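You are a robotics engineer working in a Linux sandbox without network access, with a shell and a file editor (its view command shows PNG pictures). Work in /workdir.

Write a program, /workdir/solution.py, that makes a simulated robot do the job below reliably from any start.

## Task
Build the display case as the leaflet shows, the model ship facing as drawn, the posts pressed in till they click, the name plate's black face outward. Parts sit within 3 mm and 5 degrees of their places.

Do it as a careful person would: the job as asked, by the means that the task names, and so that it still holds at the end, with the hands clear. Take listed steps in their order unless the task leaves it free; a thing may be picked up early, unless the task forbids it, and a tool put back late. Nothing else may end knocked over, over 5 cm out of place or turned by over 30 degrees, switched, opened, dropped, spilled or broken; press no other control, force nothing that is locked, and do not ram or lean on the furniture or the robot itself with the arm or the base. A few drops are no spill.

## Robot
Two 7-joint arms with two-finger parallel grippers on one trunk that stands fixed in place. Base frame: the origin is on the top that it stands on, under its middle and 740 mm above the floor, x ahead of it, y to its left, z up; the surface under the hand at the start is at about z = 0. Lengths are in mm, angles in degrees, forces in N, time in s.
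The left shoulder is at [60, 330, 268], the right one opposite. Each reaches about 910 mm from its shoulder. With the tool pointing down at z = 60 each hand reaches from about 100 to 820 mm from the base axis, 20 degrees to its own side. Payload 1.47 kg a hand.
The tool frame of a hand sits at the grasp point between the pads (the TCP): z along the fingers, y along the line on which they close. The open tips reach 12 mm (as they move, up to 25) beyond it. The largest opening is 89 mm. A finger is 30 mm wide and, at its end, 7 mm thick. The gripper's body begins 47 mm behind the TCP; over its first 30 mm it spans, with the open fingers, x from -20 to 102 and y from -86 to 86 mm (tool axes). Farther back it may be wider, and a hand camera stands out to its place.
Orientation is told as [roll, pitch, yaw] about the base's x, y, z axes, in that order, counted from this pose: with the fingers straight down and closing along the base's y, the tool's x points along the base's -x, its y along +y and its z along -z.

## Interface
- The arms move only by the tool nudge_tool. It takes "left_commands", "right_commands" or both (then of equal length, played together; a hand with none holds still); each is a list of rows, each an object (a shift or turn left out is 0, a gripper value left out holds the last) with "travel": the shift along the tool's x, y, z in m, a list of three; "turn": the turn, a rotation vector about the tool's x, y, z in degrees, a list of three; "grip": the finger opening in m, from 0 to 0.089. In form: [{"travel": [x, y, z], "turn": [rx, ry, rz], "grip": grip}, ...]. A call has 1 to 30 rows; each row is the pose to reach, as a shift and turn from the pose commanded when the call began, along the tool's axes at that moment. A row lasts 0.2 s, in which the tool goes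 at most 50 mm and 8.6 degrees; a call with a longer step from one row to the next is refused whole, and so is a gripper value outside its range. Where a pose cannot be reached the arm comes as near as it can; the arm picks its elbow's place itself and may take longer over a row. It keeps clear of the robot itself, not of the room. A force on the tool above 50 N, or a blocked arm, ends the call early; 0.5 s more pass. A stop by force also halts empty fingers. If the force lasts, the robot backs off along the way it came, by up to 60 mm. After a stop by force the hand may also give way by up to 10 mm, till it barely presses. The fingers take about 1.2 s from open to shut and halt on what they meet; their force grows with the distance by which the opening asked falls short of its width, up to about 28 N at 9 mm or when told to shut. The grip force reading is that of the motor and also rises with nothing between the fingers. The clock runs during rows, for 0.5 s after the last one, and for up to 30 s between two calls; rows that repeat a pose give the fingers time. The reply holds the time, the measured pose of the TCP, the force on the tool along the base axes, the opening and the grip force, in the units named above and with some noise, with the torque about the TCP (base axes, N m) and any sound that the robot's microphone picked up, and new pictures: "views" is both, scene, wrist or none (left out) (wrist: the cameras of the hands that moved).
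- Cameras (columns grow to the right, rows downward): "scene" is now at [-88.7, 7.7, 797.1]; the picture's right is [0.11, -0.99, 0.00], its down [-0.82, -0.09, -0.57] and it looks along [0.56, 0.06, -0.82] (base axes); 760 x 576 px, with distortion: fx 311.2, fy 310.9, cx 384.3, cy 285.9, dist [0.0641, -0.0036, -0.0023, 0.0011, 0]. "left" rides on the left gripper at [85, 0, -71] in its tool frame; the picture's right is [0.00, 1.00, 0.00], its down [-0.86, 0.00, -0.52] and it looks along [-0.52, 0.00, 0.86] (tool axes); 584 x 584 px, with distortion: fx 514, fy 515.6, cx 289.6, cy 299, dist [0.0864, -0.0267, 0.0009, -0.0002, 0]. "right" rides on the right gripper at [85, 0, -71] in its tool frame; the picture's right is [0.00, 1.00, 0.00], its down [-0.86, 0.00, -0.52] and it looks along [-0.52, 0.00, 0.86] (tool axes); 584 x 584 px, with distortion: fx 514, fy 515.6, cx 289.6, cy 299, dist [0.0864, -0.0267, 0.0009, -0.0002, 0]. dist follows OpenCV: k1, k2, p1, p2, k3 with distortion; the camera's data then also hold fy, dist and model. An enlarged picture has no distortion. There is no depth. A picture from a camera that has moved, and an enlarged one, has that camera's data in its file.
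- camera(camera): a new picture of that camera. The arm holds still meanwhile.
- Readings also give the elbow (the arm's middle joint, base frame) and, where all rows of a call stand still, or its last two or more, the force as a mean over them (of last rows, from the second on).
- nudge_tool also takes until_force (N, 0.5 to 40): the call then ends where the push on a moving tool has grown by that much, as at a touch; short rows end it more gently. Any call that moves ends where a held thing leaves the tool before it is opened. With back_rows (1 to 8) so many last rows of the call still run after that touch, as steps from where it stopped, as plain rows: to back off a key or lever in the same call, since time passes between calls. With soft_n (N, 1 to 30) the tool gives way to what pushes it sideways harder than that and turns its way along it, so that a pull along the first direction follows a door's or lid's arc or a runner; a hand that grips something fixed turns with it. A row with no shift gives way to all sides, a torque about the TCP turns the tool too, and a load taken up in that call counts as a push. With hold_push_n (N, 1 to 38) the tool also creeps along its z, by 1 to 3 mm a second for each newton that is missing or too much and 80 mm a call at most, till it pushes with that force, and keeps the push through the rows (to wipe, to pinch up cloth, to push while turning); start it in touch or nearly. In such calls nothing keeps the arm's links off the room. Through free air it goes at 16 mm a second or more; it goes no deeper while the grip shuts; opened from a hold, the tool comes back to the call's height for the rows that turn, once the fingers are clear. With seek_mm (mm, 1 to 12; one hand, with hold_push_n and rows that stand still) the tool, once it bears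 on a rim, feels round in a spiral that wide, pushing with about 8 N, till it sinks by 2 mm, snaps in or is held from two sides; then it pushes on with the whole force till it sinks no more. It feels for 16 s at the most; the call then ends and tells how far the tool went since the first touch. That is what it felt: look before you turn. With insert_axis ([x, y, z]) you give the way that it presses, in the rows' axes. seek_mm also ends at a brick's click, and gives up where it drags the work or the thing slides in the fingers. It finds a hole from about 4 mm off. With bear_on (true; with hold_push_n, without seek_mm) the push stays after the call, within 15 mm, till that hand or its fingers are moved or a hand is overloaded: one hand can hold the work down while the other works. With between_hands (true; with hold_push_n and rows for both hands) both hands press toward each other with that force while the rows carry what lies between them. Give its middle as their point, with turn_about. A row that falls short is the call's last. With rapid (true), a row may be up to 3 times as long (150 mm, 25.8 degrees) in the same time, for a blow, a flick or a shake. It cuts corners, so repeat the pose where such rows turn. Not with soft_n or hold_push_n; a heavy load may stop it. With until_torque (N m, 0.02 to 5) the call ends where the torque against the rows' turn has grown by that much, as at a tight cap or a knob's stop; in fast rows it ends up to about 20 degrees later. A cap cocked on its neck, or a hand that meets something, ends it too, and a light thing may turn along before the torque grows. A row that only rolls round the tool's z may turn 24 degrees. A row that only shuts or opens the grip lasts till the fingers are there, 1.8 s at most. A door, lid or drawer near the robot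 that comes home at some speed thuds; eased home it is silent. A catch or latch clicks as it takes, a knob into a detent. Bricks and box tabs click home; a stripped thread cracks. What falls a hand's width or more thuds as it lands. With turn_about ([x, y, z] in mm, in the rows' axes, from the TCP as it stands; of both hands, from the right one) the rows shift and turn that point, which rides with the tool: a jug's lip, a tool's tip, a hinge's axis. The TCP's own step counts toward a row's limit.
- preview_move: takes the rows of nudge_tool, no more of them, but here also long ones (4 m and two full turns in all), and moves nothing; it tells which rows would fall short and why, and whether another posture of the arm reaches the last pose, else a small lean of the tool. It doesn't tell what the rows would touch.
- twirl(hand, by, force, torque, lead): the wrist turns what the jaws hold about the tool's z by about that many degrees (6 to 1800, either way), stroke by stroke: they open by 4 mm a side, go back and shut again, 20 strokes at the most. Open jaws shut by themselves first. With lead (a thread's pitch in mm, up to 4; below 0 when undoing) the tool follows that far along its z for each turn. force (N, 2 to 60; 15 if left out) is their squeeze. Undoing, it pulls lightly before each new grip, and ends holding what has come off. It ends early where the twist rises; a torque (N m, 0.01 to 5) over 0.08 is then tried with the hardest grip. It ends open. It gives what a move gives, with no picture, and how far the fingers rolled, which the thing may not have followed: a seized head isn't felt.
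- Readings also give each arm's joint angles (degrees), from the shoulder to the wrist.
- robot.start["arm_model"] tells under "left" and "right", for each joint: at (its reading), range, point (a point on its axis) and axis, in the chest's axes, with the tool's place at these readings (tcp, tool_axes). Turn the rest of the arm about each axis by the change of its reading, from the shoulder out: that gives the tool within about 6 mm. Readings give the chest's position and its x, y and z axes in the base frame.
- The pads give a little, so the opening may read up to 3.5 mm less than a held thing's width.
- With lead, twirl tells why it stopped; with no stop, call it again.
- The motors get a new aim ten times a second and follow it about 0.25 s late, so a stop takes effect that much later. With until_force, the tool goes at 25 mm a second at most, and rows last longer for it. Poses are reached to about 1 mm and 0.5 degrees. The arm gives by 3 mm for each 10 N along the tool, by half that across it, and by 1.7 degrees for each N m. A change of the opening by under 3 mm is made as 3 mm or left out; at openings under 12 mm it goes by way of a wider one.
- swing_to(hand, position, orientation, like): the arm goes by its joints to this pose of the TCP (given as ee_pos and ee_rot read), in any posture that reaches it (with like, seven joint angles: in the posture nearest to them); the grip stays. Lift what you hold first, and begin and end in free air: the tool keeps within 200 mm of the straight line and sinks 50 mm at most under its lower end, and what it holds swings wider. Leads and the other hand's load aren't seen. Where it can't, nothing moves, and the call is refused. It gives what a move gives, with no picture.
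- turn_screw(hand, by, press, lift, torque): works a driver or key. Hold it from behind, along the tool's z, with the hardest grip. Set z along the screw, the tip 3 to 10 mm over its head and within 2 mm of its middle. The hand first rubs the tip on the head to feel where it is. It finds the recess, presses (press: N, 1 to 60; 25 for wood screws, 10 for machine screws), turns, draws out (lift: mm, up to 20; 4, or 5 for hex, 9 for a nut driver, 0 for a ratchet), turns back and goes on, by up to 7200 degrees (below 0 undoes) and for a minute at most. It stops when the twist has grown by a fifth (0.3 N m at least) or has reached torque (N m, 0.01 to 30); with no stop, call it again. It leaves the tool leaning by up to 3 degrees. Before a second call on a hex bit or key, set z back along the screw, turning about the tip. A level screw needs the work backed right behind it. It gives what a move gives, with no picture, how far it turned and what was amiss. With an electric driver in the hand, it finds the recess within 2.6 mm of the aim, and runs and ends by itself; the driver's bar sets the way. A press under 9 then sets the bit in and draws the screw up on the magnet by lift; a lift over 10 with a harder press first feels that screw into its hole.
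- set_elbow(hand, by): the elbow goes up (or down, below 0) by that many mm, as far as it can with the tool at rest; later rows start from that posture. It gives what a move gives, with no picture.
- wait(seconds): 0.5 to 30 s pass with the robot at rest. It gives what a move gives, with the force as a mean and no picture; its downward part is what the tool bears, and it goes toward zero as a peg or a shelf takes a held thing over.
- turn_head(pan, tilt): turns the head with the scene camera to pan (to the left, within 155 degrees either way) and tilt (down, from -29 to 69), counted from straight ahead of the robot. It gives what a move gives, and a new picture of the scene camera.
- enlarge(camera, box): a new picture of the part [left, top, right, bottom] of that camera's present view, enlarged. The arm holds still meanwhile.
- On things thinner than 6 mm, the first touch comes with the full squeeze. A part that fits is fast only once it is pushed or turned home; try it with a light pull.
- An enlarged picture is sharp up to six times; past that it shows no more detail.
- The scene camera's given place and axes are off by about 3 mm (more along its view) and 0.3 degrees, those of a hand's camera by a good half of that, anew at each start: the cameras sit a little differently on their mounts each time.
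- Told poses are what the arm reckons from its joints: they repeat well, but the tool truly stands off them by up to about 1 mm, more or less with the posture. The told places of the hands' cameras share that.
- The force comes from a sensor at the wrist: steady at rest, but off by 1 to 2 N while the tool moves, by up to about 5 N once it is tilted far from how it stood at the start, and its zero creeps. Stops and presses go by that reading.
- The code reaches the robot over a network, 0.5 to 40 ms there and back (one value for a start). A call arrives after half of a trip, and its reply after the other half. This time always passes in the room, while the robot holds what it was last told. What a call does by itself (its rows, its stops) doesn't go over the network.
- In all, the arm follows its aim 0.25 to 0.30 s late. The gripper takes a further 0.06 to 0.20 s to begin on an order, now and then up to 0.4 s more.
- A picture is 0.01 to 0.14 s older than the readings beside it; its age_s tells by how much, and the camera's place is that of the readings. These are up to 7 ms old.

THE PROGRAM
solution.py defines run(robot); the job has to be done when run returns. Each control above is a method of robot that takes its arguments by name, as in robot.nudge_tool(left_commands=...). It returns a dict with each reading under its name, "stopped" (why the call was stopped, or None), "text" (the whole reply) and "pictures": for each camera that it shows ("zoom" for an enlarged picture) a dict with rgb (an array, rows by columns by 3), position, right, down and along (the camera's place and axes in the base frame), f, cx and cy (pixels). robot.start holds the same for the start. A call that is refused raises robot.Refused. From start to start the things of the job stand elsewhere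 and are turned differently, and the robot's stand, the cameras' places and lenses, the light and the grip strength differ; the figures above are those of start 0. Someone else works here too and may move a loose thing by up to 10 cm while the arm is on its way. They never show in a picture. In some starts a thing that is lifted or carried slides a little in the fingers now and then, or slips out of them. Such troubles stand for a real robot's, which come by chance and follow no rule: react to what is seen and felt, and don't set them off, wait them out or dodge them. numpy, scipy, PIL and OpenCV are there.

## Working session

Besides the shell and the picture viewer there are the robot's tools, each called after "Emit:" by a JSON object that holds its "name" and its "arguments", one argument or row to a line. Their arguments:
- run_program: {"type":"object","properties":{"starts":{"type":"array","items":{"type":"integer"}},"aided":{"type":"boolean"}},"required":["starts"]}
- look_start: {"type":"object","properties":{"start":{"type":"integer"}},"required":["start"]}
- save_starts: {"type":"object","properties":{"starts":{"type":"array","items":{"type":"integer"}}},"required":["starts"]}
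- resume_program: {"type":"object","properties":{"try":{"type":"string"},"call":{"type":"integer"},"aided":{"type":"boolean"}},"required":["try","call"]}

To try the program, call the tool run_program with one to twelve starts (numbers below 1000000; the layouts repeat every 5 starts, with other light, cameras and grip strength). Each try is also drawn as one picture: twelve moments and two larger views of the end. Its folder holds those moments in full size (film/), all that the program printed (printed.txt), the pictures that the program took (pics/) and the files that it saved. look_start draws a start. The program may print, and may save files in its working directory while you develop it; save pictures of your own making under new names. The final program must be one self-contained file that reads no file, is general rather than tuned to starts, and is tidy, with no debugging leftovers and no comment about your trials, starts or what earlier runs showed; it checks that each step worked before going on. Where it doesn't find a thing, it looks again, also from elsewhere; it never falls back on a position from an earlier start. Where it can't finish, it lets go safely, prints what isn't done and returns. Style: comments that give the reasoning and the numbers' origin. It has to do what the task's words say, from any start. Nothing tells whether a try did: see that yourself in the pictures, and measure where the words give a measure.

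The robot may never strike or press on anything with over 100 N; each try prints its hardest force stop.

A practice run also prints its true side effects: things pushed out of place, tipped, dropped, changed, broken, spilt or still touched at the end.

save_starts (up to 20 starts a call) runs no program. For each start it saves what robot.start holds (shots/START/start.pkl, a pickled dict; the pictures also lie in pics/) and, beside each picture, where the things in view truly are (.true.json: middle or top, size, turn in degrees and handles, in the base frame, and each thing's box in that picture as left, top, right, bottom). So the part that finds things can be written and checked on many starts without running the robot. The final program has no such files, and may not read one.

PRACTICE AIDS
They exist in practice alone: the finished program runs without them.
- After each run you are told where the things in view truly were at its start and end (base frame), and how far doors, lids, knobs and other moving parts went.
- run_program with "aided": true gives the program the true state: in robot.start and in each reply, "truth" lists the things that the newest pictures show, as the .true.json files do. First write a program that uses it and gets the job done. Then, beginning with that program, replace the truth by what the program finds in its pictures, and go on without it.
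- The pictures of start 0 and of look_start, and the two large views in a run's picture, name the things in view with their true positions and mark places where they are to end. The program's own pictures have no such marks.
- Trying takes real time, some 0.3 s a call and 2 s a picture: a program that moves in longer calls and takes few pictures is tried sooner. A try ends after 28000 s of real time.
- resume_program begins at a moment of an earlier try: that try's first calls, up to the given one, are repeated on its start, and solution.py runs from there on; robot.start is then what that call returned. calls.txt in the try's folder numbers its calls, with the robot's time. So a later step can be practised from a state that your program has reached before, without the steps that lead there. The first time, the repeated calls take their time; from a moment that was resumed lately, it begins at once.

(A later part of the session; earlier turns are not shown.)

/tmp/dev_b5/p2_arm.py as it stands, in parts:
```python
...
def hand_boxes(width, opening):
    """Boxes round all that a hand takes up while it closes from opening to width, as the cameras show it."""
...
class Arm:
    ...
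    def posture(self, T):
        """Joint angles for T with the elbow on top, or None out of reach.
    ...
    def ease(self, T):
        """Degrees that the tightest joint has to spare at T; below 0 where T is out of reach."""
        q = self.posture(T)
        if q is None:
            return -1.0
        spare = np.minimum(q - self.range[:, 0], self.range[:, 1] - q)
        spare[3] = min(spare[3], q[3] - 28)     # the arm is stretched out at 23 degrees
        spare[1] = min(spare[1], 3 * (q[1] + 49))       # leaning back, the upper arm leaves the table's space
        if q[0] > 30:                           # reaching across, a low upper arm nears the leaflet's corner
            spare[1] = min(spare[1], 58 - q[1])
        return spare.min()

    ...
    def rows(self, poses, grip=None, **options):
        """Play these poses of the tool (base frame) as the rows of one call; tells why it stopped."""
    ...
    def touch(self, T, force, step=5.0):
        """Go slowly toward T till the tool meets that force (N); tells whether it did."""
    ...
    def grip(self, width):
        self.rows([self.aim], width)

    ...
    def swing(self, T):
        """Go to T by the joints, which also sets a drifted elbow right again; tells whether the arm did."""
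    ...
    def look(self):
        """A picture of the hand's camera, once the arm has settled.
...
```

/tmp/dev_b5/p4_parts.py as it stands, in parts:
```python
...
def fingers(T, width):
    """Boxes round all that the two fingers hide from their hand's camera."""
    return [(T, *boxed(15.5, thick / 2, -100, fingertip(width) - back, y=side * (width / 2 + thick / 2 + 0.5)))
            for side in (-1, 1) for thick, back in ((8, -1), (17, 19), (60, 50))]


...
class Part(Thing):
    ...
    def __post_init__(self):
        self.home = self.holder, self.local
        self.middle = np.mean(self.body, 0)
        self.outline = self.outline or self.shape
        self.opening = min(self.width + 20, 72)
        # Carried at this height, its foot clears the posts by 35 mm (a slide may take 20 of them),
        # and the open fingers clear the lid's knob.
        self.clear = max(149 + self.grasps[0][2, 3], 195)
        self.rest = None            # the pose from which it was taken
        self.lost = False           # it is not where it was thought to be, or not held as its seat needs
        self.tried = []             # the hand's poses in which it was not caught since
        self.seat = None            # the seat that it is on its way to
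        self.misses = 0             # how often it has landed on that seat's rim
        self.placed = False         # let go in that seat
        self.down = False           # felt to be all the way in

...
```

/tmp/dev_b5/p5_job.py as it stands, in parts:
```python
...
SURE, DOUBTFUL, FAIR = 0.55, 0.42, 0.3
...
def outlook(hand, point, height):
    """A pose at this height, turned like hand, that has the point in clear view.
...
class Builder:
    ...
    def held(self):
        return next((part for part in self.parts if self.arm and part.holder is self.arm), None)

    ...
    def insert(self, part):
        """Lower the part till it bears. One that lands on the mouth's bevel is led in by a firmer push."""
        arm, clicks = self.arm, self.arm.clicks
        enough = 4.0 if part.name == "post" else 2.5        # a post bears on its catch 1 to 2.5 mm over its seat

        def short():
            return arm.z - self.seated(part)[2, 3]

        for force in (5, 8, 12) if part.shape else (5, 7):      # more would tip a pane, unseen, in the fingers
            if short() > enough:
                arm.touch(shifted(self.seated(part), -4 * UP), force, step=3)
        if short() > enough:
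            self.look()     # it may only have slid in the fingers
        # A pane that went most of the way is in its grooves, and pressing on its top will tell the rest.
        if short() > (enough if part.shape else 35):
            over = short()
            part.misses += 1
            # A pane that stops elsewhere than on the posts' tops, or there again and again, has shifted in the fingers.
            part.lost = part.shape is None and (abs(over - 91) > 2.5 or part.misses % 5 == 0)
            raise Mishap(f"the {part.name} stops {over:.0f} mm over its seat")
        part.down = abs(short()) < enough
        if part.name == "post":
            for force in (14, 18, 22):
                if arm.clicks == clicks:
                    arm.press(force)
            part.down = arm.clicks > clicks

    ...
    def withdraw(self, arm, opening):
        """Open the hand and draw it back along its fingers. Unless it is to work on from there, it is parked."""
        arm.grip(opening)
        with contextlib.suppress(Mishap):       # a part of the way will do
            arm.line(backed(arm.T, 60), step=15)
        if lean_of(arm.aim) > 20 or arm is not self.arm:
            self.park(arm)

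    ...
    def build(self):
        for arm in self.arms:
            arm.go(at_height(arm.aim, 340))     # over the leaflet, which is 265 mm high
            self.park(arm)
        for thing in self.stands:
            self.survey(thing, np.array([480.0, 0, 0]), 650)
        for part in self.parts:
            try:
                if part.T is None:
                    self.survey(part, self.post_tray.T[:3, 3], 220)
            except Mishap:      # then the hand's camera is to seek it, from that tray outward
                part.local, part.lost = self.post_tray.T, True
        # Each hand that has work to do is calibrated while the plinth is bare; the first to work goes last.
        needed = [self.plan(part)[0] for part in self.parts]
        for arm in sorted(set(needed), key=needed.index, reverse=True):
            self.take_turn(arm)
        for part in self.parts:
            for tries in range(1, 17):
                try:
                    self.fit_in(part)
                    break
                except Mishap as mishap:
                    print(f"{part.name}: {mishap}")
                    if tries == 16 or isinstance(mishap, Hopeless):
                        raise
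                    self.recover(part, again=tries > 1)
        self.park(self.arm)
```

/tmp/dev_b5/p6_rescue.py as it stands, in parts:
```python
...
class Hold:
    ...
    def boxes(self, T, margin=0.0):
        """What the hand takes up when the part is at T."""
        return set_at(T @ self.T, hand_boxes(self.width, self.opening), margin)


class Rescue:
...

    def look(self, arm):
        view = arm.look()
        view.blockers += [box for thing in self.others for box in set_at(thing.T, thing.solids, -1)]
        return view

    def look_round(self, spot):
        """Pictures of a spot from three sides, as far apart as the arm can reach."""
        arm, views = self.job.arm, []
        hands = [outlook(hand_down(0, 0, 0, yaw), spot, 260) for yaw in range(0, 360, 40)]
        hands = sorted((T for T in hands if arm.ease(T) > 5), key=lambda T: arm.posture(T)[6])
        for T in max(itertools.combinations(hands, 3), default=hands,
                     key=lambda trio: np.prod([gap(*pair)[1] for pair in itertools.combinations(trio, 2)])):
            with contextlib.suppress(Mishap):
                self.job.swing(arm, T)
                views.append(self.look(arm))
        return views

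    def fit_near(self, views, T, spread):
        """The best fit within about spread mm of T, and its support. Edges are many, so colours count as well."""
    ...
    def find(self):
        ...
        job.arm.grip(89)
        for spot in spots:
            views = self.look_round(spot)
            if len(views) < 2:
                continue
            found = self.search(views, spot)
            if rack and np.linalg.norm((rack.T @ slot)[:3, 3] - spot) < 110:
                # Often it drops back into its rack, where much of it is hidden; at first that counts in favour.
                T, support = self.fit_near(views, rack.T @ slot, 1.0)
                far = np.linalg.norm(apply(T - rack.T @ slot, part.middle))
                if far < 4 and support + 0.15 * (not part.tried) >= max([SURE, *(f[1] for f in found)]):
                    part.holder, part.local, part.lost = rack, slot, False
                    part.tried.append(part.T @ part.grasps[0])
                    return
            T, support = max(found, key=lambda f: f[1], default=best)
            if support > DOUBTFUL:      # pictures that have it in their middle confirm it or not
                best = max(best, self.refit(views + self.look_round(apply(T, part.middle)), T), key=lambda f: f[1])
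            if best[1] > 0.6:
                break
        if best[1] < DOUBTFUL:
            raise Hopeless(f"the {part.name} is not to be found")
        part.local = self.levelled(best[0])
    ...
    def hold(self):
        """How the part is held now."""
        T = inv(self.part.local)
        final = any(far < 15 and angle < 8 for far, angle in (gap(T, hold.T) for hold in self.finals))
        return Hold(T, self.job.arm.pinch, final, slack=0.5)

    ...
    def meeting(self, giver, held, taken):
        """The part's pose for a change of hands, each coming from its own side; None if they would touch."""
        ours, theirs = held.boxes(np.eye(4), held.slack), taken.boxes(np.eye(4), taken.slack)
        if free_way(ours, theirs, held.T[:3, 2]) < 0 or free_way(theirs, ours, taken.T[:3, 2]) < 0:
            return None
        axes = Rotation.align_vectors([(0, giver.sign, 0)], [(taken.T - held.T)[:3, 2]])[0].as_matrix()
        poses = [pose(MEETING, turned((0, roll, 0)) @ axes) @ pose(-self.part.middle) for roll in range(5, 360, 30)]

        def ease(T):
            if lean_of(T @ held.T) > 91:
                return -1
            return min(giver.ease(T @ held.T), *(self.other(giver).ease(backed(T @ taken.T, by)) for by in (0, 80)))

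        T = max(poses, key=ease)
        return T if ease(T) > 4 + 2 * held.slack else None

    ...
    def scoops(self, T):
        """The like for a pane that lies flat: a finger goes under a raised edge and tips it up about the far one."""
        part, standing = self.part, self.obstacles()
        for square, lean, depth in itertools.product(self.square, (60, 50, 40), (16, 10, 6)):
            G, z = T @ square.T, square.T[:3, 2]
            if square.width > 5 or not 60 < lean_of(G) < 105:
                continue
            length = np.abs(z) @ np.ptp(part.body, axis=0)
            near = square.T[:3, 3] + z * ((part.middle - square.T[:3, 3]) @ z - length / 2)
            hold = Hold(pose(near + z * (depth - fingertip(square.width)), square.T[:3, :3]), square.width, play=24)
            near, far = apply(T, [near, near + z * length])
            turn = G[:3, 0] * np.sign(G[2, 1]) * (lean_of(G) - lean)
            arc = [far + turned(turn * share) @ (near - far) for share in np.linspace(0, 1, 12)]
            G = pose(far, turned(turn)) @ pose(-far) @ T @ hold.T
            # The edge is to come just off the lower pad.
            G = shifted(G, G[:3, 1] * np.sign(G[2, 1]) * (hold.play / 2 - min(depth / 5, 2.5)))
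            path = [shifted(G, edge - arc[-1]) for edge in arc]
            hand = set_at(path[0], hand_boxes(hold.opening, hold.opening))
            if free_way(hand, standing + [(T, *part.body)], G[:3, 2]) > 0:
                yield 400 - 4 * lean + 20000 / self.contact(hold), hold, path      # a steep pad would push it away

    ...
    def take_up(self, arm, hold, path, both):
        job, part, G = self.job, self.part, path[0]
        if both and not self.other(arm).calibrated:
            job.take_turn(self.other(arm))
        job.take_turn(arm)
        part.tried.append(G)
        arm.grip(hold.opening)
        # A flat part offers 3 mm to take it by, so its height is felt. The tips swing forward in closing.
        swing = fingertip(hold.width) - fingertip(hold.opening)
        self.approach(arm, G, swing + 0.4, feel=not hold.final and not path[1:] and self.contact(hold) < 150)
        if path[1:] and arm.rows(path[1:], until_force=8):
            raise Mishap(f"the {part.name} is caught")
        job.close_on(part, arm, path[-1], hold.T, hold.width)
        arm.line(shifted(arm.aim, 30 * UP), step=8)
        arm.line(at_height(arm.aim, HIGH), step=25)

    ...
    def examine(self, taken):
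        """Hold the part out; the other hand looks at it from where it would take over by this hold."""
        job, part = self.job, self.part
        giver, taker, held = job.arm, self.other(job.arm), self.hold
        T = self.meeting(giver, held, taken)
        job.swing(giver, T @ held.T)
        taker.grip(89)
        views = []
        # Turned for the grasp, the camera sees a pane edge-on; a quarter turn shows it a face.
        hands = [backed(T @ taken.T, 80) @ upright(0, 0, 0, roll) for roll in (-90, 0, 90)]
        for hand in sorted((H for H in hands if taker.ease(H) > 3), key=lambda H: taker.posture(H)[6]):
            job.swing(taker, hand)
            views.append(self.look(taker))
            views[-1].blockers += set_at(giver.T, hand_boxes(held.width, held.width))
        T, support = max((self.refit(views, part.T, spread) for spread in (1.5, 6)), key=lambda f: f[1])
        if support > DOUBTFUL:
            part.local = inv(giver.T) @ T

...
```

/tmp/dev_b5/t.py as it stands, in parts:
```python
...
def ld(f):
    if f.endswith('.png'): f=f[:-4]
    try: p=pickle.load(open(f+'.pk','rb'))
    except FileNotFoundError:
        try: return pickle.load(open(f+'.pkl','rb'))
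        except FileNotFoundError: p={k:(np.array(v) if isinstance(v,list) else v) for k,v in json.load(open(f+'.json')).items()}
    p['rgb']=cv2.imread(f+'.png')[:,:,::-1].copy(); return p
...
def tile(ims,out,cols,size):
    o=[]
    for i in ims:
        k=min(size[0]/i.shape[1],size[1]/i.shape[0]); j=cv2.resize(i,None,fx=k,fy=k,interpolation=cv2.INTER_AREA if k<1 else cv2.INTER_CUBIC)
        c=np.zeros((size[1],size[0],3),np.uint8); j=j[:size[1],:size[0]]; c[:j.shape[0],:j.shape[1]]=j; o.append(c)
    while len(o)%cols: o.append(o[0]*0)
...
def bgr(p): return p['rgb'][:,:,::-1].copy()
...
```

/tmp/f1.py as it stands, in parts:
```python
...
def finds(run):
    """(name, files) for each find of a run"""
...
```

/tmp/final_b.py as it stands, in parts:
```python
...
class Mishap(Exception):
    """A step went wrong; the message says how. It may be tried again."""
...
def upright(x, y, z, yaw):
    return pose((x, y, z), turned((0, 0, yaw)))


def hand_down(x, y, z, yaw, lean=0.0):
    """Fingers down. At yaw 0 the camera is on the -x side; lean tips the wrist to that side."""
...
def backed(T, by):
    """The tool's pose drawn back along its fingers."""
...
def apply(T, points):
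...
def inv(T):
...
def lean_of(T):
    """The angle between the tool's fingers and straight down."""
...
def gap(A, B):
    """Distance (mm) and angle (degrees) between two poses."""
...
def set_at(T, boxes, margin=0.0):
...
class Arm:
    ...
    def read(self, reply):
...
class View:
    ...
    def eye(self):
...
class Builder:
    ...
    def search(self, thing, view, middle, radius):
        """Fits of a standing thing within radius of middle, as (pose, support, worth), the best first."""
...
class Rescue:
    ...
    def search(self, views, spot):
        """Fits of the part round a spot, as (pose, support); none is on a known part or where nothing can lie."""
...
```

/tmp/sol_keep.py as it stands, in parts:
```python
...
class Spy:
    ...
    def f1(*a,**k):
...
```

```bash
cd /workdir; dev/lg runs/031_start9 'upper arm' 420 | head -8;  grep -E '^38[1-5] ' runs/031_start9/log.txt | grep -o 'q=\[[^]]*\]'; grep -E 'blocked' runs/031_start9/log.txt | cut -c1-300
```

```text
382 r {'until_force': 6} n=24 [0.8,-199.7,116.3] | p=[504.1,-94.1,70.7] r=[60.2,0.5,179.9] F=[0.4,-0.6,0.6] M=[0.16,0.05,-0.04] w=26.8 gf=0.1  ['the right upper arm leant on something,up to 49 N','hardest press of base,trunk or arm so far: 49 N']
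383 r {'until_force': 6} n=12 [-1.4,-1.9,55.2] | p=[502.8,-140.8,40.7] r=[60.2,0.4,-180.0] F=[0.5,-0.5,0.6] M=[0.15,0.06,-0.06] w=26.8 gf=0.1  ['the right upper arm leant on something,up to 48 N','hardest press of base,trunk or arm so far: 49 N']
384 r {'until_force': 3} n=4 [-0.1,0.3,4.9] | p=[502.4,-145.2,38.6] r=[60.2,0.4,-180.0] F=[0.3,-0.7,0.5] M=[0.15,0.04,-0.03] w=26.8 gf=0.2  ['the right upper arm leant on something,up to 27 N','hardest press of base,trunk or arm so far: 49 N']
385 r {'until_force': 8} n=11 [0.1,58.6,-15.7] | p=[502.5,-161.3,96.0] r=[60.2,-0.1,180.0] F=[0.3,-0.5,0.6] M=[0.14,0.05,-0.02] w=26.8 gf=0.1  ['the right upper arm leant on something,up to 25 N','hardest press of base,trunk or arm so far: 49 N']
550 r {'until_force': 6} n=24 [-0.7,-199.7,116.4] | p=[493.4,-95.5,76.9] r=[60.1,-0.1,175.9] F=[0.2,-0.3,0.3] M=[0.11,0.01,-0.01] w=27.2 gf=0.1 stopped in row 24 (right hand): the arm was blocked (upper arm on something outside); the commanded pose is now the measured one ['the right upper arm leant on something,up to 51 N','hardest press of base,trunk or arm so far: 51 N']
#  MISHAP stopped in row 24 (right hand): the arm was blocked (upper arm on something outside); the commanded pose is now the measured one
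551 r  n=1 [0.0,0.0,0.0] g=0.0272 | p=[493.7,-95.9,78.4] r=[60.1,-0.1,175.9] F=[0.4,-0.4,0.1] M=[0.1,0.03,-0.04] w=27.2 gf=0.1  ['the right upper arm leant on something,up to 47 N','hardest press of base,trunk or arm so far: 51 N']
552 r  n=8 [0.3,1.5,-60.4] | p=[495.2,-91.2,83.0] r=[59.9,0.1,175.9] F=[0.1,-0.3,0.6] M=[0.15,0.01,0.0] w=27.2 gf=0.1 stopped in row 3 (right hand): the arm was blocked (upper arm on something outside); the commanded pose is now the measured one ['the right upper arm leant on something,up to 54 N','hardest press of base,trunk or arm so far: 53 N']
q=[28, 42, 35, 62, -59, 131, 47]
q=[26, 57, 31, 74, -56, 112, 66]
q=[19, 55, 32, 85, -58, 105, 69]
q=[19, 55, 32, 86, -58, 105, 70]
q=[15, 47, 34, 90, -57, 107, 66]
550 t=1257.0 nudge r {'until_force': 6} n=24 [-0.7, -199.7, 116.4] g=None | p=[493.4, -95.5, 76.9] r=[60.1, -0.1, 175.9] F=[0.2, -0.3, 0.3] M=[0.11, 0.01, -0.01] w=27.2 gf=0.1 q=[26, 57, 31, 72, -53, 113, 68] stopped in row 24 (right hand): the arm was blocked (upper arm on something outside); the c
#  MISHAP stopped in row 24 (right hand): the arm was blocked (upper arm on something outside); the commanded pose is now the measured one
552 t=1258.9 nudge r  n=8 [0.3, 1.5, -60.4] g=None | p=[495.2, -91.2, 83.0] r=[59.9, 0.1, 175.9] F=[0.1, -0.3, 0.6] M=[0.15, 0.01, 0.0] w=27.2 gf=0.1 q=[27, 57, 30, 71, -53, 114, 67] stopped in row 3 (right hand): the arm was blocked (upper arm on something outside); the commanded pose is now the me
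654 t=1598.6 nudge r {'until_force': 6} n=24 [-0.0, -200.0, 115.7] g=None | p=[495.1, -97.7, 75.4] r=[59.9, 0.4, 175.5] F=[0.5, -0.5, 0.3] M=[0.12, 0.05, -0.06] w=26.8 gf=0.1 q=[25, 58, 32, 72, -54, 114, 69] stopped in row 24 (right hand): the arm was blocked (upper arm on something outside); the co
#  MISHAP stopped in row 24 (right hand): the arm was blocked (upper arm on something outside); the commanded pose is now the measured one
656 t=1600.4 nudge r  n=8 [0.2, 1.2, -61.1] g=None | p=[497.2, -95.5, 80.3] r=[59.7, 0.8, 175.4] F=[0.5, -0.2, 0.5] M=[0.12, 0.04, -0.06] w=26.8 gf=0.0 q=[25, 57, 32, 72, -54, 114, 68] stopped in row 3 (right hand): the arm was blocked (upper arm on something outside); the commanded pose is now the 
741 t=1883.5 nudge r {'until_force': 6} n=11 [-1.1, -2.5, 54.9] g=None | p=[494.0, -100.5, 70.0] r=[60.0, 0.6, 175.7] F=[0.3, -0.5, 0.1] M=[0.11, 0.03, -0.04] w=26.8 gf=0.1 q=[25, 58, 32, 74, -54, 113, 69] stopped in row 3 (right hand): the arm was blocked (upper arm on something outside); the comma
#  MISHAP stopped in row 3 (right hand): the arm was blocked (upper arm on something outside); the commanded pose is now the measured one
743 t=1885.5 nudge r  n=8 [0.6, 1.3, -60.2] g=None | p=[496.0, -93.1, 78.3] r=[59.8, 1.0, 175.5] F=[0.2, 0.1, 0.4] M=[0.09, 0.02, -0.04] w=26.8 gf=0.0 q=[26, 58, 32, 71, -54, 114, 69] stopped in row 4 (right hand): the arm was blocked (upper arm on something outside); the commanded pose is now the m
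```

```bash
cd /workdir; sed -n '350,358p' runs/031_start9/calls.txt | cut -c1-200; head -3 runs/031_start9/calls.txt | cut -c1-200; dev/lg runs/031_start6 . 190 | awk '/^# take_up star/{f=1;n++} /^# (find|recov)/{f=0} f&&n<=1' | grep -vE '^[0-9]+ (wait|camer)' | tail -12; python3 - <<'E'
import glob,re,numpy as np
Q=[]
for f in glob.glob('/workdir/runs/030_*/log.txt')+glob.glob('/workdir/runs/027_*/log.txt'):
    for l in open(f):
        m=re.search(r'q=\[([^]]*)\]',l)
        if m: Q.append([int(x) for x in m.group(1).split(',')])
Q=np.array(Q)
for lo in range(-60,90,10):
    s=Q[(Q[:,0]>=lo)&(Q[:,0]<lo+10)]
    if len(s): print(lo,len(s),s[:,1].max(),np.percentile(s[:,1],99))
E
```

```text
350 594.1 s nudge_tool
351 595.8 s swing_to
352 605.2 s nudge_tool
353 608.2 s nudge_tool
354 609.5 s nudge_tool
355 613.4 s nudge_tool
356 614.6 s nudge_tool
357 616.0 s nudge_tool
358 618.1 s nudge_tool
1 0.9 s nudge_tool
2 4.6 s swing_to
3 6.2 s nudge_tool
#  fit calibrate [-1.0,-0.1,-0.0,0.0,-0.0,0.0] 0.82
#  caled [-0.7,-0.12,-0.43,0.05,-0.01,0.01] [479.92,190.56,0.0,0.0,0.0,41.75]
309 r  n=1 [0.0,0.0,-25.0] | p=[465.3,194.5,224.3] r=[0.2,0.1,-18.9] F=[-0.4,-0.2,0.0] M=[0.03,-0.05,-0.01] w=88.8 gf=0.0  
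310 swing r {'hand': 'right'} | p=[450.3,-420.0,329.8] r=[0.0,0.2,-179.9] F=[-0.2,-0.1,0.2] M=[0.02,-0.04,0.01] w=88.8 gf=0.0  
311 l  n=1 [0.0,0.0,0.0] g=0.027 | p=[449.7,420.4,329.8] r=[0.1,0.0,-180.0] F=[0.5,0.4,-0.4] M=[-0.06,0.06,-0.01] w=27.2 gf=0.0  
312 swing l {'hand': 'left'} | p=[292.6,106.3,299.9] r=[-49.9,0.2,-123.0] F=[0.1,0.5,-1.3] M=[0.04,0.15,0.05] w=27.2 gf=0.1  
313 l {'until_force': 6} n=22 [-0.4,166.5,140.1] | p=[292.6,106.4,82.2] r=[-50.3,-0.2,-123.0] F=[0.1,0.7,-0.8] M=[-0.02,0.08,0.08] w=27.2 gf=0.2  
314 l {'until_force': 6} n=11 [0.3,0.1,54.8] | p=[257.0,129.1,47.1] r=[-50.3,-0.2,-123.0] F=[0.2,0.6,-0.9] M=[-0.01,0.1,0.07] w=27.2 gf=0.0  
315 l {'until_force': 3} n=4 [0.3,0.2,4.9] | p=[254.5,132.0,44.2] r=[-50.3,-0.2,-123.0] F=[0.1,0.5,-1.0] M=[0.01,0.1,0.05] w=27.2 gf=0.0  
316 l {'until_force': 8} n=11 [-0.2,-38.9,-8.8] | p=[239.1,140.9,79.5] r=[-50.3,-0.2,-123.0] F=[0.3,0.7,-1.1] M=[0.01,0.12,0.07] w=27.2 gf=0.0  
317 l  n=1 [0.0,0.0,0.0] g=0.0 | p=[239.1,140.8,79.4] r=[-50.0,0.2,-123.0] F=[0.3,0.7,-0.9] M=[0.0,0.11,0.07] w=0.0 gf=21.3  
#  MISHAP the fingers closed to 0.0 mm,not on the star backdrop
-60 3 -20 -20.06
-50 3 -15 -15.16
-40 1 -13 -13.0
-30 1 30 30.0
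-20 1 -33 -33.0
-10 1 27 27.0
0 69 7 7.0
10 1910 50 41.0
20 2185 50 44.0
30 1889 50 48.0
40 914 34 32.870000000000005
50 325 25 25.0
60 165 7 7.0
70 1 -30 -30.0
80 8 -18 -18.0
```

```bash
cd /workdir; cat > solution.py <<'E'
import numpy as np
def run(robot):
    s='right' if robot.start['right_ee_pos'][2]<robot.start['left_ee_pos'][2] else 'left'
    sg,L,turn=(1,117,40) if s=='right' else (-1,90,26)
    def go(rows,**k):
        r=robot.nudge_tool(**{s+'_commands':rows},**k)
        print(r[s+'_ee_pos'],r[s+'_ee_rot'],r[s+'_contact_force'],r[s+'_torque'],r[s+'_grip_width'],r[s+'_grip_force'],r['stopped'],[ (t['centre'],t['tilt']) for t in r.get('truth') or [] if 'wide' in t['name'] or 'backd' in t['name']])
        return r
    up=np.array([0,sg*.766,-.643]); fw=np.array([0,sg*.643,.766])
    go([{'travel':[0,0,0],'grip':0.0}],views='both')
    t0=np.radians(40-turn)
    for a,b in ((0,.5),(.5,1)):
        P=lambda u: L*(up*np.sin(t0+np.radians(turn)*u)-fw*np.cos(t0+np.radians(turn)*u))/1000
        go([{'travel':(P(u)-P(a)).tolist()} for u in np.linspace(a,b,7)[1:]],views='both')
    go([{'travel':(up*.01*i).tolist()} for i in range(1,12)],views='both')
E
```

```text
(no output)
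```

Emit:
{"name": "resume_program", "arguments": {
  "try": "031_start9",
  "call": 354,
  "aided": true
}}

```text
start 9: the program ran to its end; ended at 617 s after 4 calls; force stops 0; side effects: case front is still touched; picture: runs/032_start9/film.png
truly, at the start (base frame, mm): plinth middle [395.0, -6.0, 11.0], turned 93.0 degrees; star backdrop middle [359.0, -216.0, 53.0], turned 86.0 degrees; wide pane middle [401.0, -219.0, 53.0], turned 86.0 degrees; narrow pane middle [444.0, -222.0, 53.0], turned 86.0 degrees; narrow pane middle [487.0, -225.0, 53.0], turned 86.0 degrees; name plate middle [530.0, -228.0, 20.0], turned 86.0 degrees; model ship middle [520.0, 249.0, 35.0], turned 85.0 degrees; case lid middle [412.0, 257.0, 20.0], turned 85.0 degrees; corner post middle [311.0, 193.0, 60.0], turned 85.0 degrees; corner post middle [315.0, 241.0, 60.0], turned 85.0 degrees; corner post middle [319.0, 289.0, 60.0], turned 85.0 degrees; corner post middle [322.0, 337.0, 60.0], turned 85.0 degrees; pane tray middle [443.0, -222.0, 11.0], turned 86.0 degrees; post tray middle [428.0, 256.0, 10.0], turned 85.0 degrees; display case leaflet middle [164.0, -40.0, 133.0], turned 90.0 degrees
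truly, at the end (base frame, mm): plinth middle [395.0, -6.0, 11.0], turned 93.0 degrees; star backdrop middle [347.0, -9.0, 67.0], turned 93.0 degrees; wide pane middle [456.0, -201.0, 178.0], turned 90.0 degrees; narrow pane middle [384.0, 55.0, 67.0], turned 3.0 degrees; narrow pane middle [391.0, -69.0, 67.0], turned 3.0 degrees; name plate middle [530.0, -228.0, 20.0], turned 86.0 degrees; model ship middle [389.0, -5.0, 46.0], turned 93.0 degrees; case lid middle [412.0, 257.0, 20.0], turned 85.0 degrees; corner post middle [350.0, -71.0, 62.0], turned 3.0 degrees; corner post middle [343.0, 53.0, 62.0], turned 3.0 degrees; corner post middle [434.0, -66.0, 62.0], turned 3.0 degrees; corner post middle [427.0, 58.0, 62.0], turned 93.0 degrees; pane tray middle [443.0, -222.0, 11.0], turned 86.0 degrees; post tray middle [428.0, 256.0, 10.0], turned 85.0 degrees; display case leaflet middle [164.0, -40.0, 133.0], turned 90.0 degrees
[485.1, -285.8, 40.1] [50.4, 0.3, -0.7] [-1.9, -0.7, 2.6] [0.1, 0.01, -0.12] 8.8 28.1 None [([347.0, -9.0, 67.0], 0), ([456.0, -217.0, 25.0], 91)]
[485.2, -278.5, 79.5] [50.2, 0.1, -0.9] [-0.9, 0.6, 1.7] [0.04, -0.12, -0.27] 5.2 25.7 None [([347.0, -9.0, 67.0], 0), ([456.0, -213.0, 45.0], 90)]
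[485.0, -258.3, 115.2] [49.9, 0.0, -0.7] [-1.4, 0.0, 0.6] [-0.17, -0.18, -0.13] 3.2 24.4 None [([347.0, -9.0, 67.0], 0), ([456.0, -200.0, 69.0], 90)]
[485.1, -258.4, 224.7] [49.9, 0.0, -0.7] [-1.3, -0.1, 0.5] [-0.14, -0.17, -0.14] 2.9 24.9 None [([347.0, -9.0, 67.0], 0), ([456.0, -201.0, 178.0], 90)]
```

```bash
cd /workdir; dev/mk final; dev/lg runs/031_start7 . 330 | awk '/^# pass_on/{f=1;n++} f&&n>=1' | grep -vE '^[0-9]+ (wait|camer)' | head -50; dev/rs 031_start7 | head -12;  dev/lg runs/031_start5 'REFUSED' 330
```

```text
# pass_on star backdrop
#  TO w3 final at [0.0,0.0,78.0] z [0.0,0.0,-1.0] x [-1.0,0.0,0.0] area 650
326 swing l {'hand': 'left'} | p=[488.9,49.4,444.4] r=[10.3,-14.5,-92.6] F=[-0.2,-0.1,0.1] M=[0.02,0.01,-0.01] w=2.6 gf=21.4  
327 r  n=1 [0.0,0.0,0.0] g=0.089 | p=[450.3,-419.9,329.1] r=[0.0,-0.1,-179.8] F=[-0.1,0.0,0.8] M=[0.0,-0.02,-0.01] w=88.8 gf=0.0  
328 REFUSED swing_to {'position': [481.0,-29.0,487.0],'orientation': [15.0,-10.0,0.0],'like': [36.0,-0.0,-3.0,79.0,7.0,84.0,-149.0]} it found no way there; nothing moved
329 swing r {'hand': 'right'} | p=[450.2,-419.8,330.3] r=[0.0,-0.1,-179.8] F=[0.0,0.0,0.8] M=[-0.01,-0.02,-0.01] w=88.8 gf=0.1  
330 REFUSED swing_to {'position': [481.0,-29.0,487.0],'orientation': [15.0,-10.0,0.0],'like': [36.0,-0.0,-3.0,79.0,7.0,84.0,-149.0]} it found no way there; nothing moved
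331 r  n=1 [0.0,0.0,0.0] g=0.017 | p=[450.1,-419.9,330.1] r=[0.0,-0.1,-179.8] F=[0.0,-0.1,0.8] M=[0.01,-0.01,-0.01] w=17.2 gf=0.0  
332 r  n=7 [-0.1,0.1,-59.8] | p=[450.1,-419.8,390.3] r=[0.0,0.0,-179.8] F=[0.1,0.3,0.5] M=[-0.03,0.01,-0.01] w=17.2 gf=0.1  
333 swing r {'hand': 'right'} | p=[450.1,-420.0,329.6] r=[0.0,-0.2,-179.8] F=[0.2,0.2,0.3] M=[-0.04,0.03,-0.01] w=17.2 gf=0.1  
#  MISHAP the right hand cannot get to [481. -29. 487.]
# recover star backdrop
# verify star backdrop
334 swing l {'hand': 'left'} | p=[501.0,81.3,392.0] r=[-9.7,-59.8,-81.9] F=[-1.4,0.2,0.5] M=[0.1,-0.09,0.17] w=2.6 gf=20.5  
335 r  n=1 [0.0,0.0,0.0] g=0.089 | p=[450.3,-419.9,329.8] r=[0.0,-0.1,-179.8] F=[0.1,0.2,0.2] M=[-0.03,0.01,-0.01] w=88.4 gf=0.1  
336 swing r {'hand': 'right'} | p=[507.9,-100.2,472.4] r=[-59.8,-5.1,180.0] F=[0.4,1.1,1.3] M=[-0.24,0.01,0.05] w=88.4 gf=0.0  
339 swing r {'hand': 'right'} | p=[507.9,-100.5,472.1] r=[9.6,-59.5,81.6] F=[0.4,0.7,1.4] M=[-0.23,0.01,0.05] w=88.4 gf=0.1  
#  refit 2 1.5 [0.5,0.2,-0.5,-0.5,-0.3,0.4] 0.69
#  refit 2 6 [0.0,0.3,-0.9,-0.5,0.2,0.4] 0.81
342 swing r {'hand': 'right'} | p=[449.9,-420.4,330.1] r=[0.1,0.2,179.9] F=[0.4,0.1,0.0] M=[-0.03,0.06,-0.01] w=88.4 gf=0.1  
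#  VERIFIED w2.6  at [64.2,0.0,95.7] z [-0.5,0.0,-0.87] x [0.87,0.0,-0.5] area 241
# pass_on star backdrop
#  TO w3 final at [0.0,0.0,78.0] z [0.0,0.0,-1.0] x [-1.0,0.0,0.0] area 650
343 swing l {'hand': 'left'} | p=[488.0,48.7,444.8] r=[10.4,-14.6,-92.9] F=[0.0,0.2,-0.2] M=[-0.03,0.03,-0.01] w=2.6 gf=21.1  
344 r  n=1 [0.0,0.0,0.0] g=0.089 | p=[450.2,-420.0,330.2] r=[0.1,0.2,179.8] F=[0.5,0.2,0.1] M=[-0.03,0.06,-0.01] w=88.4 gf=0.1  
345 REFUSED swing_to {'position': [481.0,-29.0,487.0],'orientation': [15.0,-10.0,0.0],'like': [36.0,-0.0,-3.0,79.0,7.0,84.0,-149.0]} it found no way there; nothing moved
346 swing r {'hand': 'right'} | p=[450.2,-419.9,330.2] r=[0.1,0.2,179.8] F=[0.5,0.2,0.1] M=[-0.03,0.07,0.0] w=88.4 gf=0.1  
347 REFUSED swing_to {'position': [481.0,-29.0,487.0],'orientation': [15.0,-10.0,0.0],'like': [36.0,-0.0,-3.0,79.0,7.0,84.0,-149.0]} it found no way there; nothing moved
348 r  n=1 [0.0,0.0,0.0] g=0.017 | p=[450.2,-420.0,330.1] r=[0.1,0.2,179.8] F=[0.5,0.2,0.0] M=[-0.03,0.06,0.0] w=16.8 gf=0.1  
349 r  n=7 [-0.0,0.1,-59.9] | p=[450.0,-419.9,389.6] r=[0.1,0.2,179.8] F=[0.1,0.1,0.1] M=[-0.01,0.0,-0.02] w=16.8 gf=0.1  
350 swing r {'hand': 'right'} | p=[449.7,-420.0,329.7] r=[0.1,0.1,179.8] F=[0.2,0.2,0.2] M=[-0.03,0.03,0.0] w=16.8 gf=0.0  
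#  MISHAP the right hand cannot get to [481. -29. 487.]
# recover star backdrop
# verify star backdrop
351 swing l {'hand': 'left'} | p=[501.2,81.5,392.0] r=[-10.1,-59.9,-81.4] F=[-1.2,0.4,0.6] M=[0.1,-0.08,0.15] w=2.6 gf=21.4  
352 r  n=1 [0.0,0.0,0.0] g=0.089 | p=[449.8,-419.9,330.0] r=[0.1,0.2,179.8] F=[0.3,0.3,0.3] M=[-0.04,0.03,0.0] w=88.8 gf=0.0  
353 swing r {'hand': 'right'} | p=[508.2,-100.3,472.4] r=[-59.9,-5.1,179.9] F=[0.6,0.8,1.4] M=[-0.23,0.01,0.07] w=88.8 gf=0.1  
356 swing r {'hand': 'right'} | p=[508.1,-100.5,472.5] r=[9.8,-59.5,81.4] F=[0.4,0.8,1.4] M=[-0.24,0.02,0.05] w=88.8 gf=0.1  
#  refit 2 1.5 [0.5,0.4,-0.3,-0.2,-0.4,0.2] 0.75
#  refit 2 6 [0.6,0.4,-0.3,-0.3,-0.4,0.2] 0.72
359 swing r {'hand': 'right'} | p=[449.9,-420.1,329.9] r=[-0.2,0.1,179.9] F=[0.2,0.4,0.2] M=[-0.07,0.01,-0.01] w=88.8 gf=0.1  
#  VERIFIED w2.6  at [64.2,0.0,95.7] z [-0.5,0.0,-0.87] x [0.87,0.0,-0.5] area 241
# pass_on star backdrop
#  TO w3 final at [0.0,0.0,78.0] z [0.0,0.0,-1.0] x [-1.0,0.0,0.0] area 650
360 swing l {'hand': 'left'} | p=[488.5,48.7,444.3] r=[10.5,-14.7,-92.8] F=[0.2,0.2,-0.2] M=[-0.02,0.05,-0.03] w=2.6 gf=21.4  
361 r  n=1 [0.0,0.0,0.0] g=0.089 | p=[449.9,-420.1,329.9] r=[-0.2,0.0,179.8] F=[0.2,0.5,0.2] M=[-0.07,0.02,-0.01] w=88.8 gf=0.1  
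362 REFUSED swing_to {'position': [481.0,-29.0,487.0],'orientation': [15.0,-10.0,0.0],'like': [36.0,-0.0,-3.0,79.0,7.0,84.0,-149.0]} it found no way there; nothing moved
363 swing r {'hand': 'right'} | p=[449.9,-420.0,330.0] r=[-0.2,0.0,179.8] F=[0.1,0.4,0.3] M=[-0.06,0.0,-0.01] w=88.8 gf=0.1  
364 REFUSED swing_to {'position': [481.0,-29.0,487.0],'orientation': [15.0,-10.0,0.0],'like': [36.0,-0.0,-3.0,79.0,7.0,84.0,-149.0]} it found no way there; nothing moved
365 r  n=1 [0.0,0.0,0.0] g=0.017 | p=[449.9,-420.1,329.9] r=[-0.2,0.0,179.8] F=[0.1,0.4,0.2] M=[-0.07,0.01,-0.01] w=17.2 gf=0.0  
== 031_start7

DROP 90
FOUND star backdrop  mid [385.5,-100.8,49.6] z [0.18,0.0,0.98] TRUE [386.0,-101.0,50.0] tilt 10
drag star backdrop [-0.3,29.0,0.0]
FOUND star backdrop  mid [379.5,-77.2,48.2] z [0.3,0.01,0.95] TRUE [380.0,-78.0,48.0] tilt 17
PLAN 95 left lean 34 w3  at [63.9,0.0,95.6] area 248  1 >
328 REFUSED swing_to {'position': [481.0,-29.0,487.0],'orientation': [15.0,-10.0,0.0],'like': [36.0,-0.0,-3.0,79.0,7.0,84.0,-149.0]} it found no way there; nothing moved
330 REFUSED swing_to {'position': [481.0,-29.0,487.0],'orientation': [15.0,-10.0,0.0],'like': [36.0,-0.0,-3.0,79.0,7.0,84.0,-149.0]} it found no way there; nothing moved
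MISHAP the right hand cannot get to [481. -29. 487.] >
345 REFUSED swing_to {'position': [481.0,-29.0,487.0],'orientation': [15.0,-10.0,0.0],'like': [36.0,-0.0,-3.0,79.0,7.0,84.0,-149.0]} it found no way there; nothing moved
347 REFUSED swing_to {'position': [481.0,-29.0,487.0],'orientation': [15.0,-10.0,0.0],'like': [36.0,-0.0,-3.0,79.0,7.0,84.0,-149.0]} it found no way there; nothing moved
279 REFUSED swing_to {'position': [481.0,29.0,488.0],'orientation': [-15.0,-10.0,-0.0],'like': [36.0,-0.0,-3.0,79.0,7.0,84.0,-149.0]} it found no way there; nothing moved
281 REFUSED swing_to {'position': [481.0,29.0,488.0],'orientation': [-15.0,-10.0,-0.0],'like': [36.0,-0.0,-3.0,79.0,7.0,84.0,-149.0]} it found no way there; nothing moved
```

```bash
cd /workdir; for d in runs/01[3-6]_* runs/026* runs/027* runs/030*; do [ -f $d/log.txt ] && dev/lg $d . 150 | awk -v d=${d##*/} '/^# insert name/{getline; match($0,/r=\[[^]]*\]/); printf "%s %s; ", d, substr($0,RSTART,RLENGTH)} /MISHAP the name/{printf "MISS "}' ; done | python3 -c "
import sys,re,numpy as np
t=sys.stdin.read()
o=[]
for m in re.finditer(r'(\S+) r=\[([^]]*)\]; (MISS)?',t):
    r=[float(x) for x in m.group(2).split(',')]; o.append((round(np.hypot(r[0],r[1]),1),m.group(1),m.group(3)))
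print(len(o)); print(sorted(o)[:10]); print(sorted(o)[-6:]); print([x for x in o if x[2]])"; cat /tmp/h3.py; cat /tmp/g3.py
```

```text
48
[(np.float64(13.8), '027_start43', None), (np.float64(14.2), '027_start41', None), (np.float64(14.4), '015_start17', None), (np.float64(14.8), '015_start18', None), (np.float64(15.0), '015_start23', None), (np.float64(15.0), '016_start35', None), (np.float64(15.1), '014_start11', None), (np.float64(15.1), '014_start14', None), (np.float64(15.1), '016_start33', None), (np.float64(15.1), '027_start45', None)]
[(np.float64(15.9), '027_start42', None), (np.float64(16.0), '027_start40', None), (np.float64(16.1), '027_start38', None), (np.float64(17.8), '030_start60', None), (np.float64(18.6), '026_start25', None), (np.float64(20.7), '015_start20', None)]
[]
__name__='x'; exec(open('/tmp/f1.py').read())
run='028_start2'
F=finds(run); k=[j for j,(n,f) in enumerate(F) if n=='name plate'][0]
R,vs,spot,tr,fs=setup(run,k,10); part=R.part; part.local=pickle.load(open('/tmp/h1.pk','rb'))
for p in B.parts[5:9]: p.holder,p.local=B.plinth,p.seats[0]
t0=time.time()
R.take_up=lambda arm,h,path,both: print('take',arm.side,hs(R,h),six(path[0]),len(R.route(arm,h,3)))
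R.shove=lambda *a: print('shove',a)
R.retrieve(); print(time.time()-t0)
__name__='x'; exec(open('/tmp/f1.py').read())
cases=[]
for run in sorted(d.split('/')[-1] for d in glob.glob('/workdir/runs/02[1258]_*')):
    prev=None
    for j,(name,fs) in enumerate(finds(run)):
        if name!=prev and len(fs)>=3 and 'pane' in name: cases.append((run,j,name))
        prev=name
def index(run,j,name):
    p=ld(finds(run)[j][1][0]); W=p['world']
    idx=[int(n[len(name):])-3 for n in W if re.fullmatch(re.escape(name)+r'\d+',n)]
    return min(idx,key=lambda i:-W[name+str(i+3)][2,3]*(np.linalg.norm(W[name+str(i+3)][:2,3]-W['plinth0'][:2,3])>90))
def prep(run,j,name):
    R,vs,spot,tr,fs=setup(run,j,index(run,j,name))
    oth=[apply(t.T,t.middle) for t in B.parts if t.name==name and t is not R.part]
    tr=[t for t in tr if all(np.linalg.norm(np.array(t[0])-o)>5 for o in oth)]
    return R,vs,spot,tr
if __name__=='x' and len(sys.argv)>1 and sys.argv[1] in '01':
  out={}
  for c in cases[int(sys.argv[1])::2]:
    R,vs,spot,tr=prep(*c); part=R.part; rough=[]
    h0=hunt
    R.refit=lambda v,T:(T,0)
    def hunt(*a,**k):
        r=h0(*a,**k); rough.extend(r); return r
    t0=time.time(); R.search(vs,spot); hunt=h0; out[c]=rough
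    err=lambda T: min([np.linalg.norm(apply(T,R.part.middle)-c) for c,_ in tr]+[999])
    ok=[T for T in rough if R.footing(T,5)>-5]
    print(c,tr,len(ok),[(j,round(err(T))) for j,T in enumerate(ok) if err(T)<9],'%.0fs'%(time.time()-t0),flush=True)
  pickle.dump(out,open('/tmp/rough%s.pk'%sys.argv[1],'wb'))
```

```bash
cd /workdir; python3 - <<'E'
import re
def sub(f,a,b):
    s=open(f).read(); assert s.count(a)==1,(f,a,s.count(a)); open(f,'w').write(s.replace(a,b))
R='dev/p6_rescue.py'
sub(R,'''    def look(self, arm):
        view = arm.look()
        view.blockers += [box for thing in self.others for box in set_at(thing.T, thing.solids, -1)]
        return view

    def look_round(self, spot):
        """Pictures of a spot from three sides, as far apart as the arm can reach."""
        arm, views = self.job.arm, []
        hands = [outlook(hand_down(0, 0, 0, yaw), spot, 260) for yaw in range(0, 360, 40)]
        hands = sorted((T for T in hands if arm.ease(T) > 5), key=lambda T: arm.posture(T)[6])
        for T in max(itertools.combinations(hands, 3), default=hands,
                     key=lambda trio: np.prod([gap(*pair)[1] for pair in itertools.combinations(trio, 2)])):
            with contextlib.suppress(Mishap):
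                self.job.swing(arm, T)
                views.append(self.look(arm))
        return views
''','''    def look_from(self, arm, hands):
        """Pictures from those of the poses that the arm gets to, taken in one turn of its wrist."""
        views = []
        for T in sorted(hands, key=lambda T: arm.posture(T)[6]):
            with contextlib.suppress(Mishap):
                self.job.swing(arm, T)
                views.append(arm.look())
                views[-1].blockers += [box for thing in self.others for box in set_at(thing.T, thing.solids, -1)]
        return views

    def look_round(self, spot):
        """Pictures of a spot from three sides, as far apart as the arm can reach."""
        def spread(trio):
            return np.prod([gap(*pair)[1] for pair in itertools.combinations(trio, 2)])

        arm = self.job.arm
        hands = [outlook(hand_down(0, 0, 0, yaw), spot, 260) for yaw in range(0, 360, 40)]
        hands = [T for T in hands if arm.ease(T) > 5]
        return self.look_from(arm, max(itertools.combinations(hands, 3), default=hands, key=spread))
''')
sub(R,'''        views = []
        # Turned for the grasp, the camera sees a pane edge-on; a quarter turn shows it a face.
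        hands = [backed(T @ taken.T, 80) @ upright(0, 0, 0, roll) for roll in (-90, 0, 90)]
        for hand in sorted((H for H in hands if taker.ease(H) > 3), key=lambda H: taker.posture(H)[6]):
            job.swing(taker, hand)
            views.append(self.look(taker))
            views[-1].blockers += set_at(giver.T, hand_boxes(held.width, held.width))
''','''        # Turned for the grasp, the camera sees a pane edge-on; a quarter turn shows it a face.
        hands = [backed(T @ taken.T, 80) @ upright(0, 0, 0, roll) for roll in (-90, 0, 90)]
        views = self.look_from(taker, [hand for hand in hands if taker.ease(hand) > 3])
        if not views:
            raise Mishap(f"the {taker.side} hand cannot get a look at the {part.name}")
        for view in views:
            view.blockers += set_at(giver.T, hand_boxes(held.width, held.width))
''')
sub(R,'''        if path[1:] and arm.rows(path[1:], until_force=8):
            raise Mishap(f"the {part.name} is caught")
''','''        if path[1:]:
            # Loose, the edge would slide off the sloping pad. So it is wedged first, and the pads shut as it tips up.
            arm.grip(0)
            if arm.rows(path[1:], until_force=8):
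                raise Mishap(f"the {part.name} does not tip up")
''')
sub(R,'''hold, path      # a steep pad would push it away''','''hold, path      # a steep wedge may squeeze it out''')
sub(R,'''        ours, theirs = held.boxes(np.eye(4), held.slack), taken.boxes(np.eye(4), taken.slack)
''','''        if sum(max(gap(inv(held.T) @ taken.T, T)) < 5 for T in self.part.fumbled) > 1:
            return None
        ours, theirs = held.boxes(np.eye(4), held.slack), taken.boxes(np.eye(4), taken.slack)
''')
sub(R,'''each coming from its own side; None if they would touch."""''','''each coming from its own side.

        It is None if they would touch, or have failed twice to meet like this."""''')
sub(R,'''        except Mishap:
            job.withdraw(taker, taken.opening)
''','''        except Mishap:
            part.fumbled.append(inv(held.T) @ taken.T)
            job.withdraw(taker, taken.opening)
''')
sub('dev/p4_parts.py','''        self.seat = None  ''','''        self.fumbled = []           # the poses of one hand to the other in which it was not passed on
        self.seat = None  ''')
sub(R,'''                T, support = self.fit_near(views, rack.T @ slot, 1.0)
                far = np.linalg.norm(apply(T - rack.T @ slot, part.middle))
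                if far < 4 and support + 0.15 * (not part.tried) >= max([SURE, *(f[1] for f in found)]):
''','''                T, support = self.fit_near(views, rack.T @ slot, 1.0)
                fits = [(T, support + 0.15 * (not part.tried)), *found]
                T, support = max(fits, key=lambda f: f[1])
                x, y, z = apply(T - rack.T @ slot, part.middle)
                if support > SURE and np.hypot(x, y) < 4 and z < 3 and gap(T, rack.T @ slot)[1] < 12:
''')
sub(R,'''        final = any(far < 15 and angle < 8 for far, angle in (gap(T, hold.T) for hold in self.finals))
''','''        most = 5 if self.part.name == "name plate" else 8       # beyond that, the plate's hand would meet the lid
        final = any(far < 15 and angle < most for far, angle in (gap(T, hold.T) for hold in self.finals))
''')
sub('dev/p2_arm.py','''        if q[0] > 30:                           # reaching across, a low upper arm nears the leaflet's corner
''','''        if q[0] > 30 or lean_of(T) > 30:        # reaching across or round, a low upper arm nears the leaflet
''')
sub('dev/p5_job.py','''            # A pane that stops elsewhere than on the posts' tops, or there again and again, has shifted in the fingers.
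            part.lost = part.shape is None and (abs(over - 91) > 2.5 or part.misses % 5 == 0)
''','''            # The other hand is to see how it is held if it misses again and again, if a pane stops elsewhere
            # than on the posts' tops, or if the plate stops at all: its hand has little room by the lid.
            odd = part.name == "name plate" or (part.shape is None and abs(over - 91) > 2.5)
            part.lost = odd or (bool(part.across) and part.misses % 5 == 0)
''')
E
dev/mk final; python3 /tmp/unused.py; awk 'length>120' dev/p[1-6]*.py; export OMP_NUM_THREADS=1; python3 /tmp/h3.py; dev/rs 031_start8 028_start2 | cut -c1-200; dev/lg runs/031_start8 'hunt|refit|home|^# find' 200 | head -60
```

```text
unused local eye in plinth_marks
take right w60  at [0.0, 22.8, 7.8] z [0.0, -0.97, -0.26] x [0.0, -0.26, 0.97] area 11 [551.95 -96.29  29.17  -0.93 165.     0.12] 2
38.891899824142456
== 031_start8

DROP 93
hopeless the narrow pane is not to be found
MISHAP the narrow pane is not to be found
== 028_start2

DROP 53
FOUND star backdrop  mid [498.6,-152.5,6.4] z [0.01,-1.0,-0.0] TRUE [350.0,-97.0,60.0] tilt 7
hopeless the star backdrop lies where the fingers cannot get hold of it
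MISHAP the star backdrop lies where the fingers cannot get hold of it
DROP 104
hopeless the narrow pane is not to be found
MISHAP the narrow pane is not to be found
MISHAP the fingers closed to 8.0 mm,not on the narrow pane
MISHAP the fingers closed to 8.0 mm,not on the narrow pane
FOUND narrow pane home mid [481.3,-100.5,53.1] z [0.0,0.0,1.0] TRUE [484.0,-101.0,53.0] tilt 0
MISHAP the fingers closed to 8.0 mm,not on the narrow pane
hopeless the narrow pane is not to be found
MISHAP the narrow pane is not to be found
DROP 107
FOUND wide pane home mid [399.7,-102.5,53.1] z [0.0,0.0,1.0] TRUE [400.0,-103.0,53.0] tilt 0
DROP 94
FOUND name plate  mid [547.9,-96.4,6.5] z [-1.0,-0.02,0.0] TRUE [548.0,-97.0,7.0] tilt 90
hopeless the name plate lies where the fingers cannot get hold of it
MISHAP the name plate lies where the fingers cannot get hold of it
# find narrow pane
#  hunt 0.33 mid [356.9,-258.3,5.8] z [-0.04,-1.0,0.02]; 0.26 mid [524.1,-272.0,7.2] z [1.0,-0.04,-0.01];
#  home? [-0.0,4.0,-4.6,0.5,0.4,-0.6] 0.25
#  hunt 0.30 mid [529.3,-147.3,5.6] z [1.0,-0.04,-0.02]; 0.29 mid [529.3,-147.2,5.6] z [1.0,-0.04,-0.02];
#  hunt 0.32 mid [529.1,-147.2,4.7] z [1.0,-0.04,0.02]; 0.29 mid [529.1,-147.2,5.3] z [-1.0,0.04,-0.01];
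#  hunt 0.34 mid [361.6,-147.0,4.8] z [-0.04,-1.0,0.01]; 0.34 mid [436.2,-2.3,21.1] z [-0.99,-0.11,0.03];
#  hunt 0.28 mid [363.6,-265.2,6.6] z [1.0,-0.04,0.01]; 0.28 mid [363.6,-265.2,6.6] z [-1.0,0.04,-0.01];
#  hunt 0.27 mid [364.1,-265.7,8.0] z [-1.0,0.05,0.05]; 0.26 mid [363.6,-265.4,5.2] z [1.0,-0.04,-0.02];
#  hunt 0.30 mid [524.4,-272.0,5.3] z [1.0,-0.04,0.02]; 0.30 mid [524.4,-272.0,5.6] z [-1.0,0.04,-0.01];
```

```bash
cd /workdir; export OMP_NUM_THREADS=1; cat > /tmp/k1.py <<'E'
__name__='x'; exec(open('/tmp/f1.py').read())
ims=[]
for run,k,i in (('031_start8',0,None),('028_start2',1,None)):
    name,fs=finds(run)[k]
    tr={(tuple(t['centre']),t['tilt'],t['yaw'],tuple(t['size']),tuple(t['foot_top_z'])) for f in fs[:3] for t in ld(f)['truth'] if 'pane' in t['name'] and 'tray' not in t['name']}
    print(run,name,tr)
    for f in fs[:3]: ims.append(bgr(ld(f)))
tile(ims,'/tmp/a.png',3,(584,584))
E
python3 /tmp/k1.py
```

```text
031_start8 narrow pane {((435.0, -206.0, 61.0), 15, 88.0, (77.0, 3.0, 90.0), (18.0, 105.0)), ((404.0, -205.0, 53.0), 0, 88.0, (117.0, 3.0, 90.0), (8.0, 98.0)), ((490.0, -209.0, 53.0), 0, 88.0, (77.0, 3.0, 90.0), (8.0, 98.0))}
028_start2 narrow pane {((472.0, -127.0, 50.0), 10, 91.0, (77.0, 3.0, 90.0), (5.0, 94.0)), ((393.0, -102.0, 53.0), 0, 91.0, (117.0, 3.0, 90.0), (8.0, 98.0)), ((481.0, -101.0, 53.0), 3, 91.0, (77.0, 3.0, 90.0), (8.0, 98.0))}
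```

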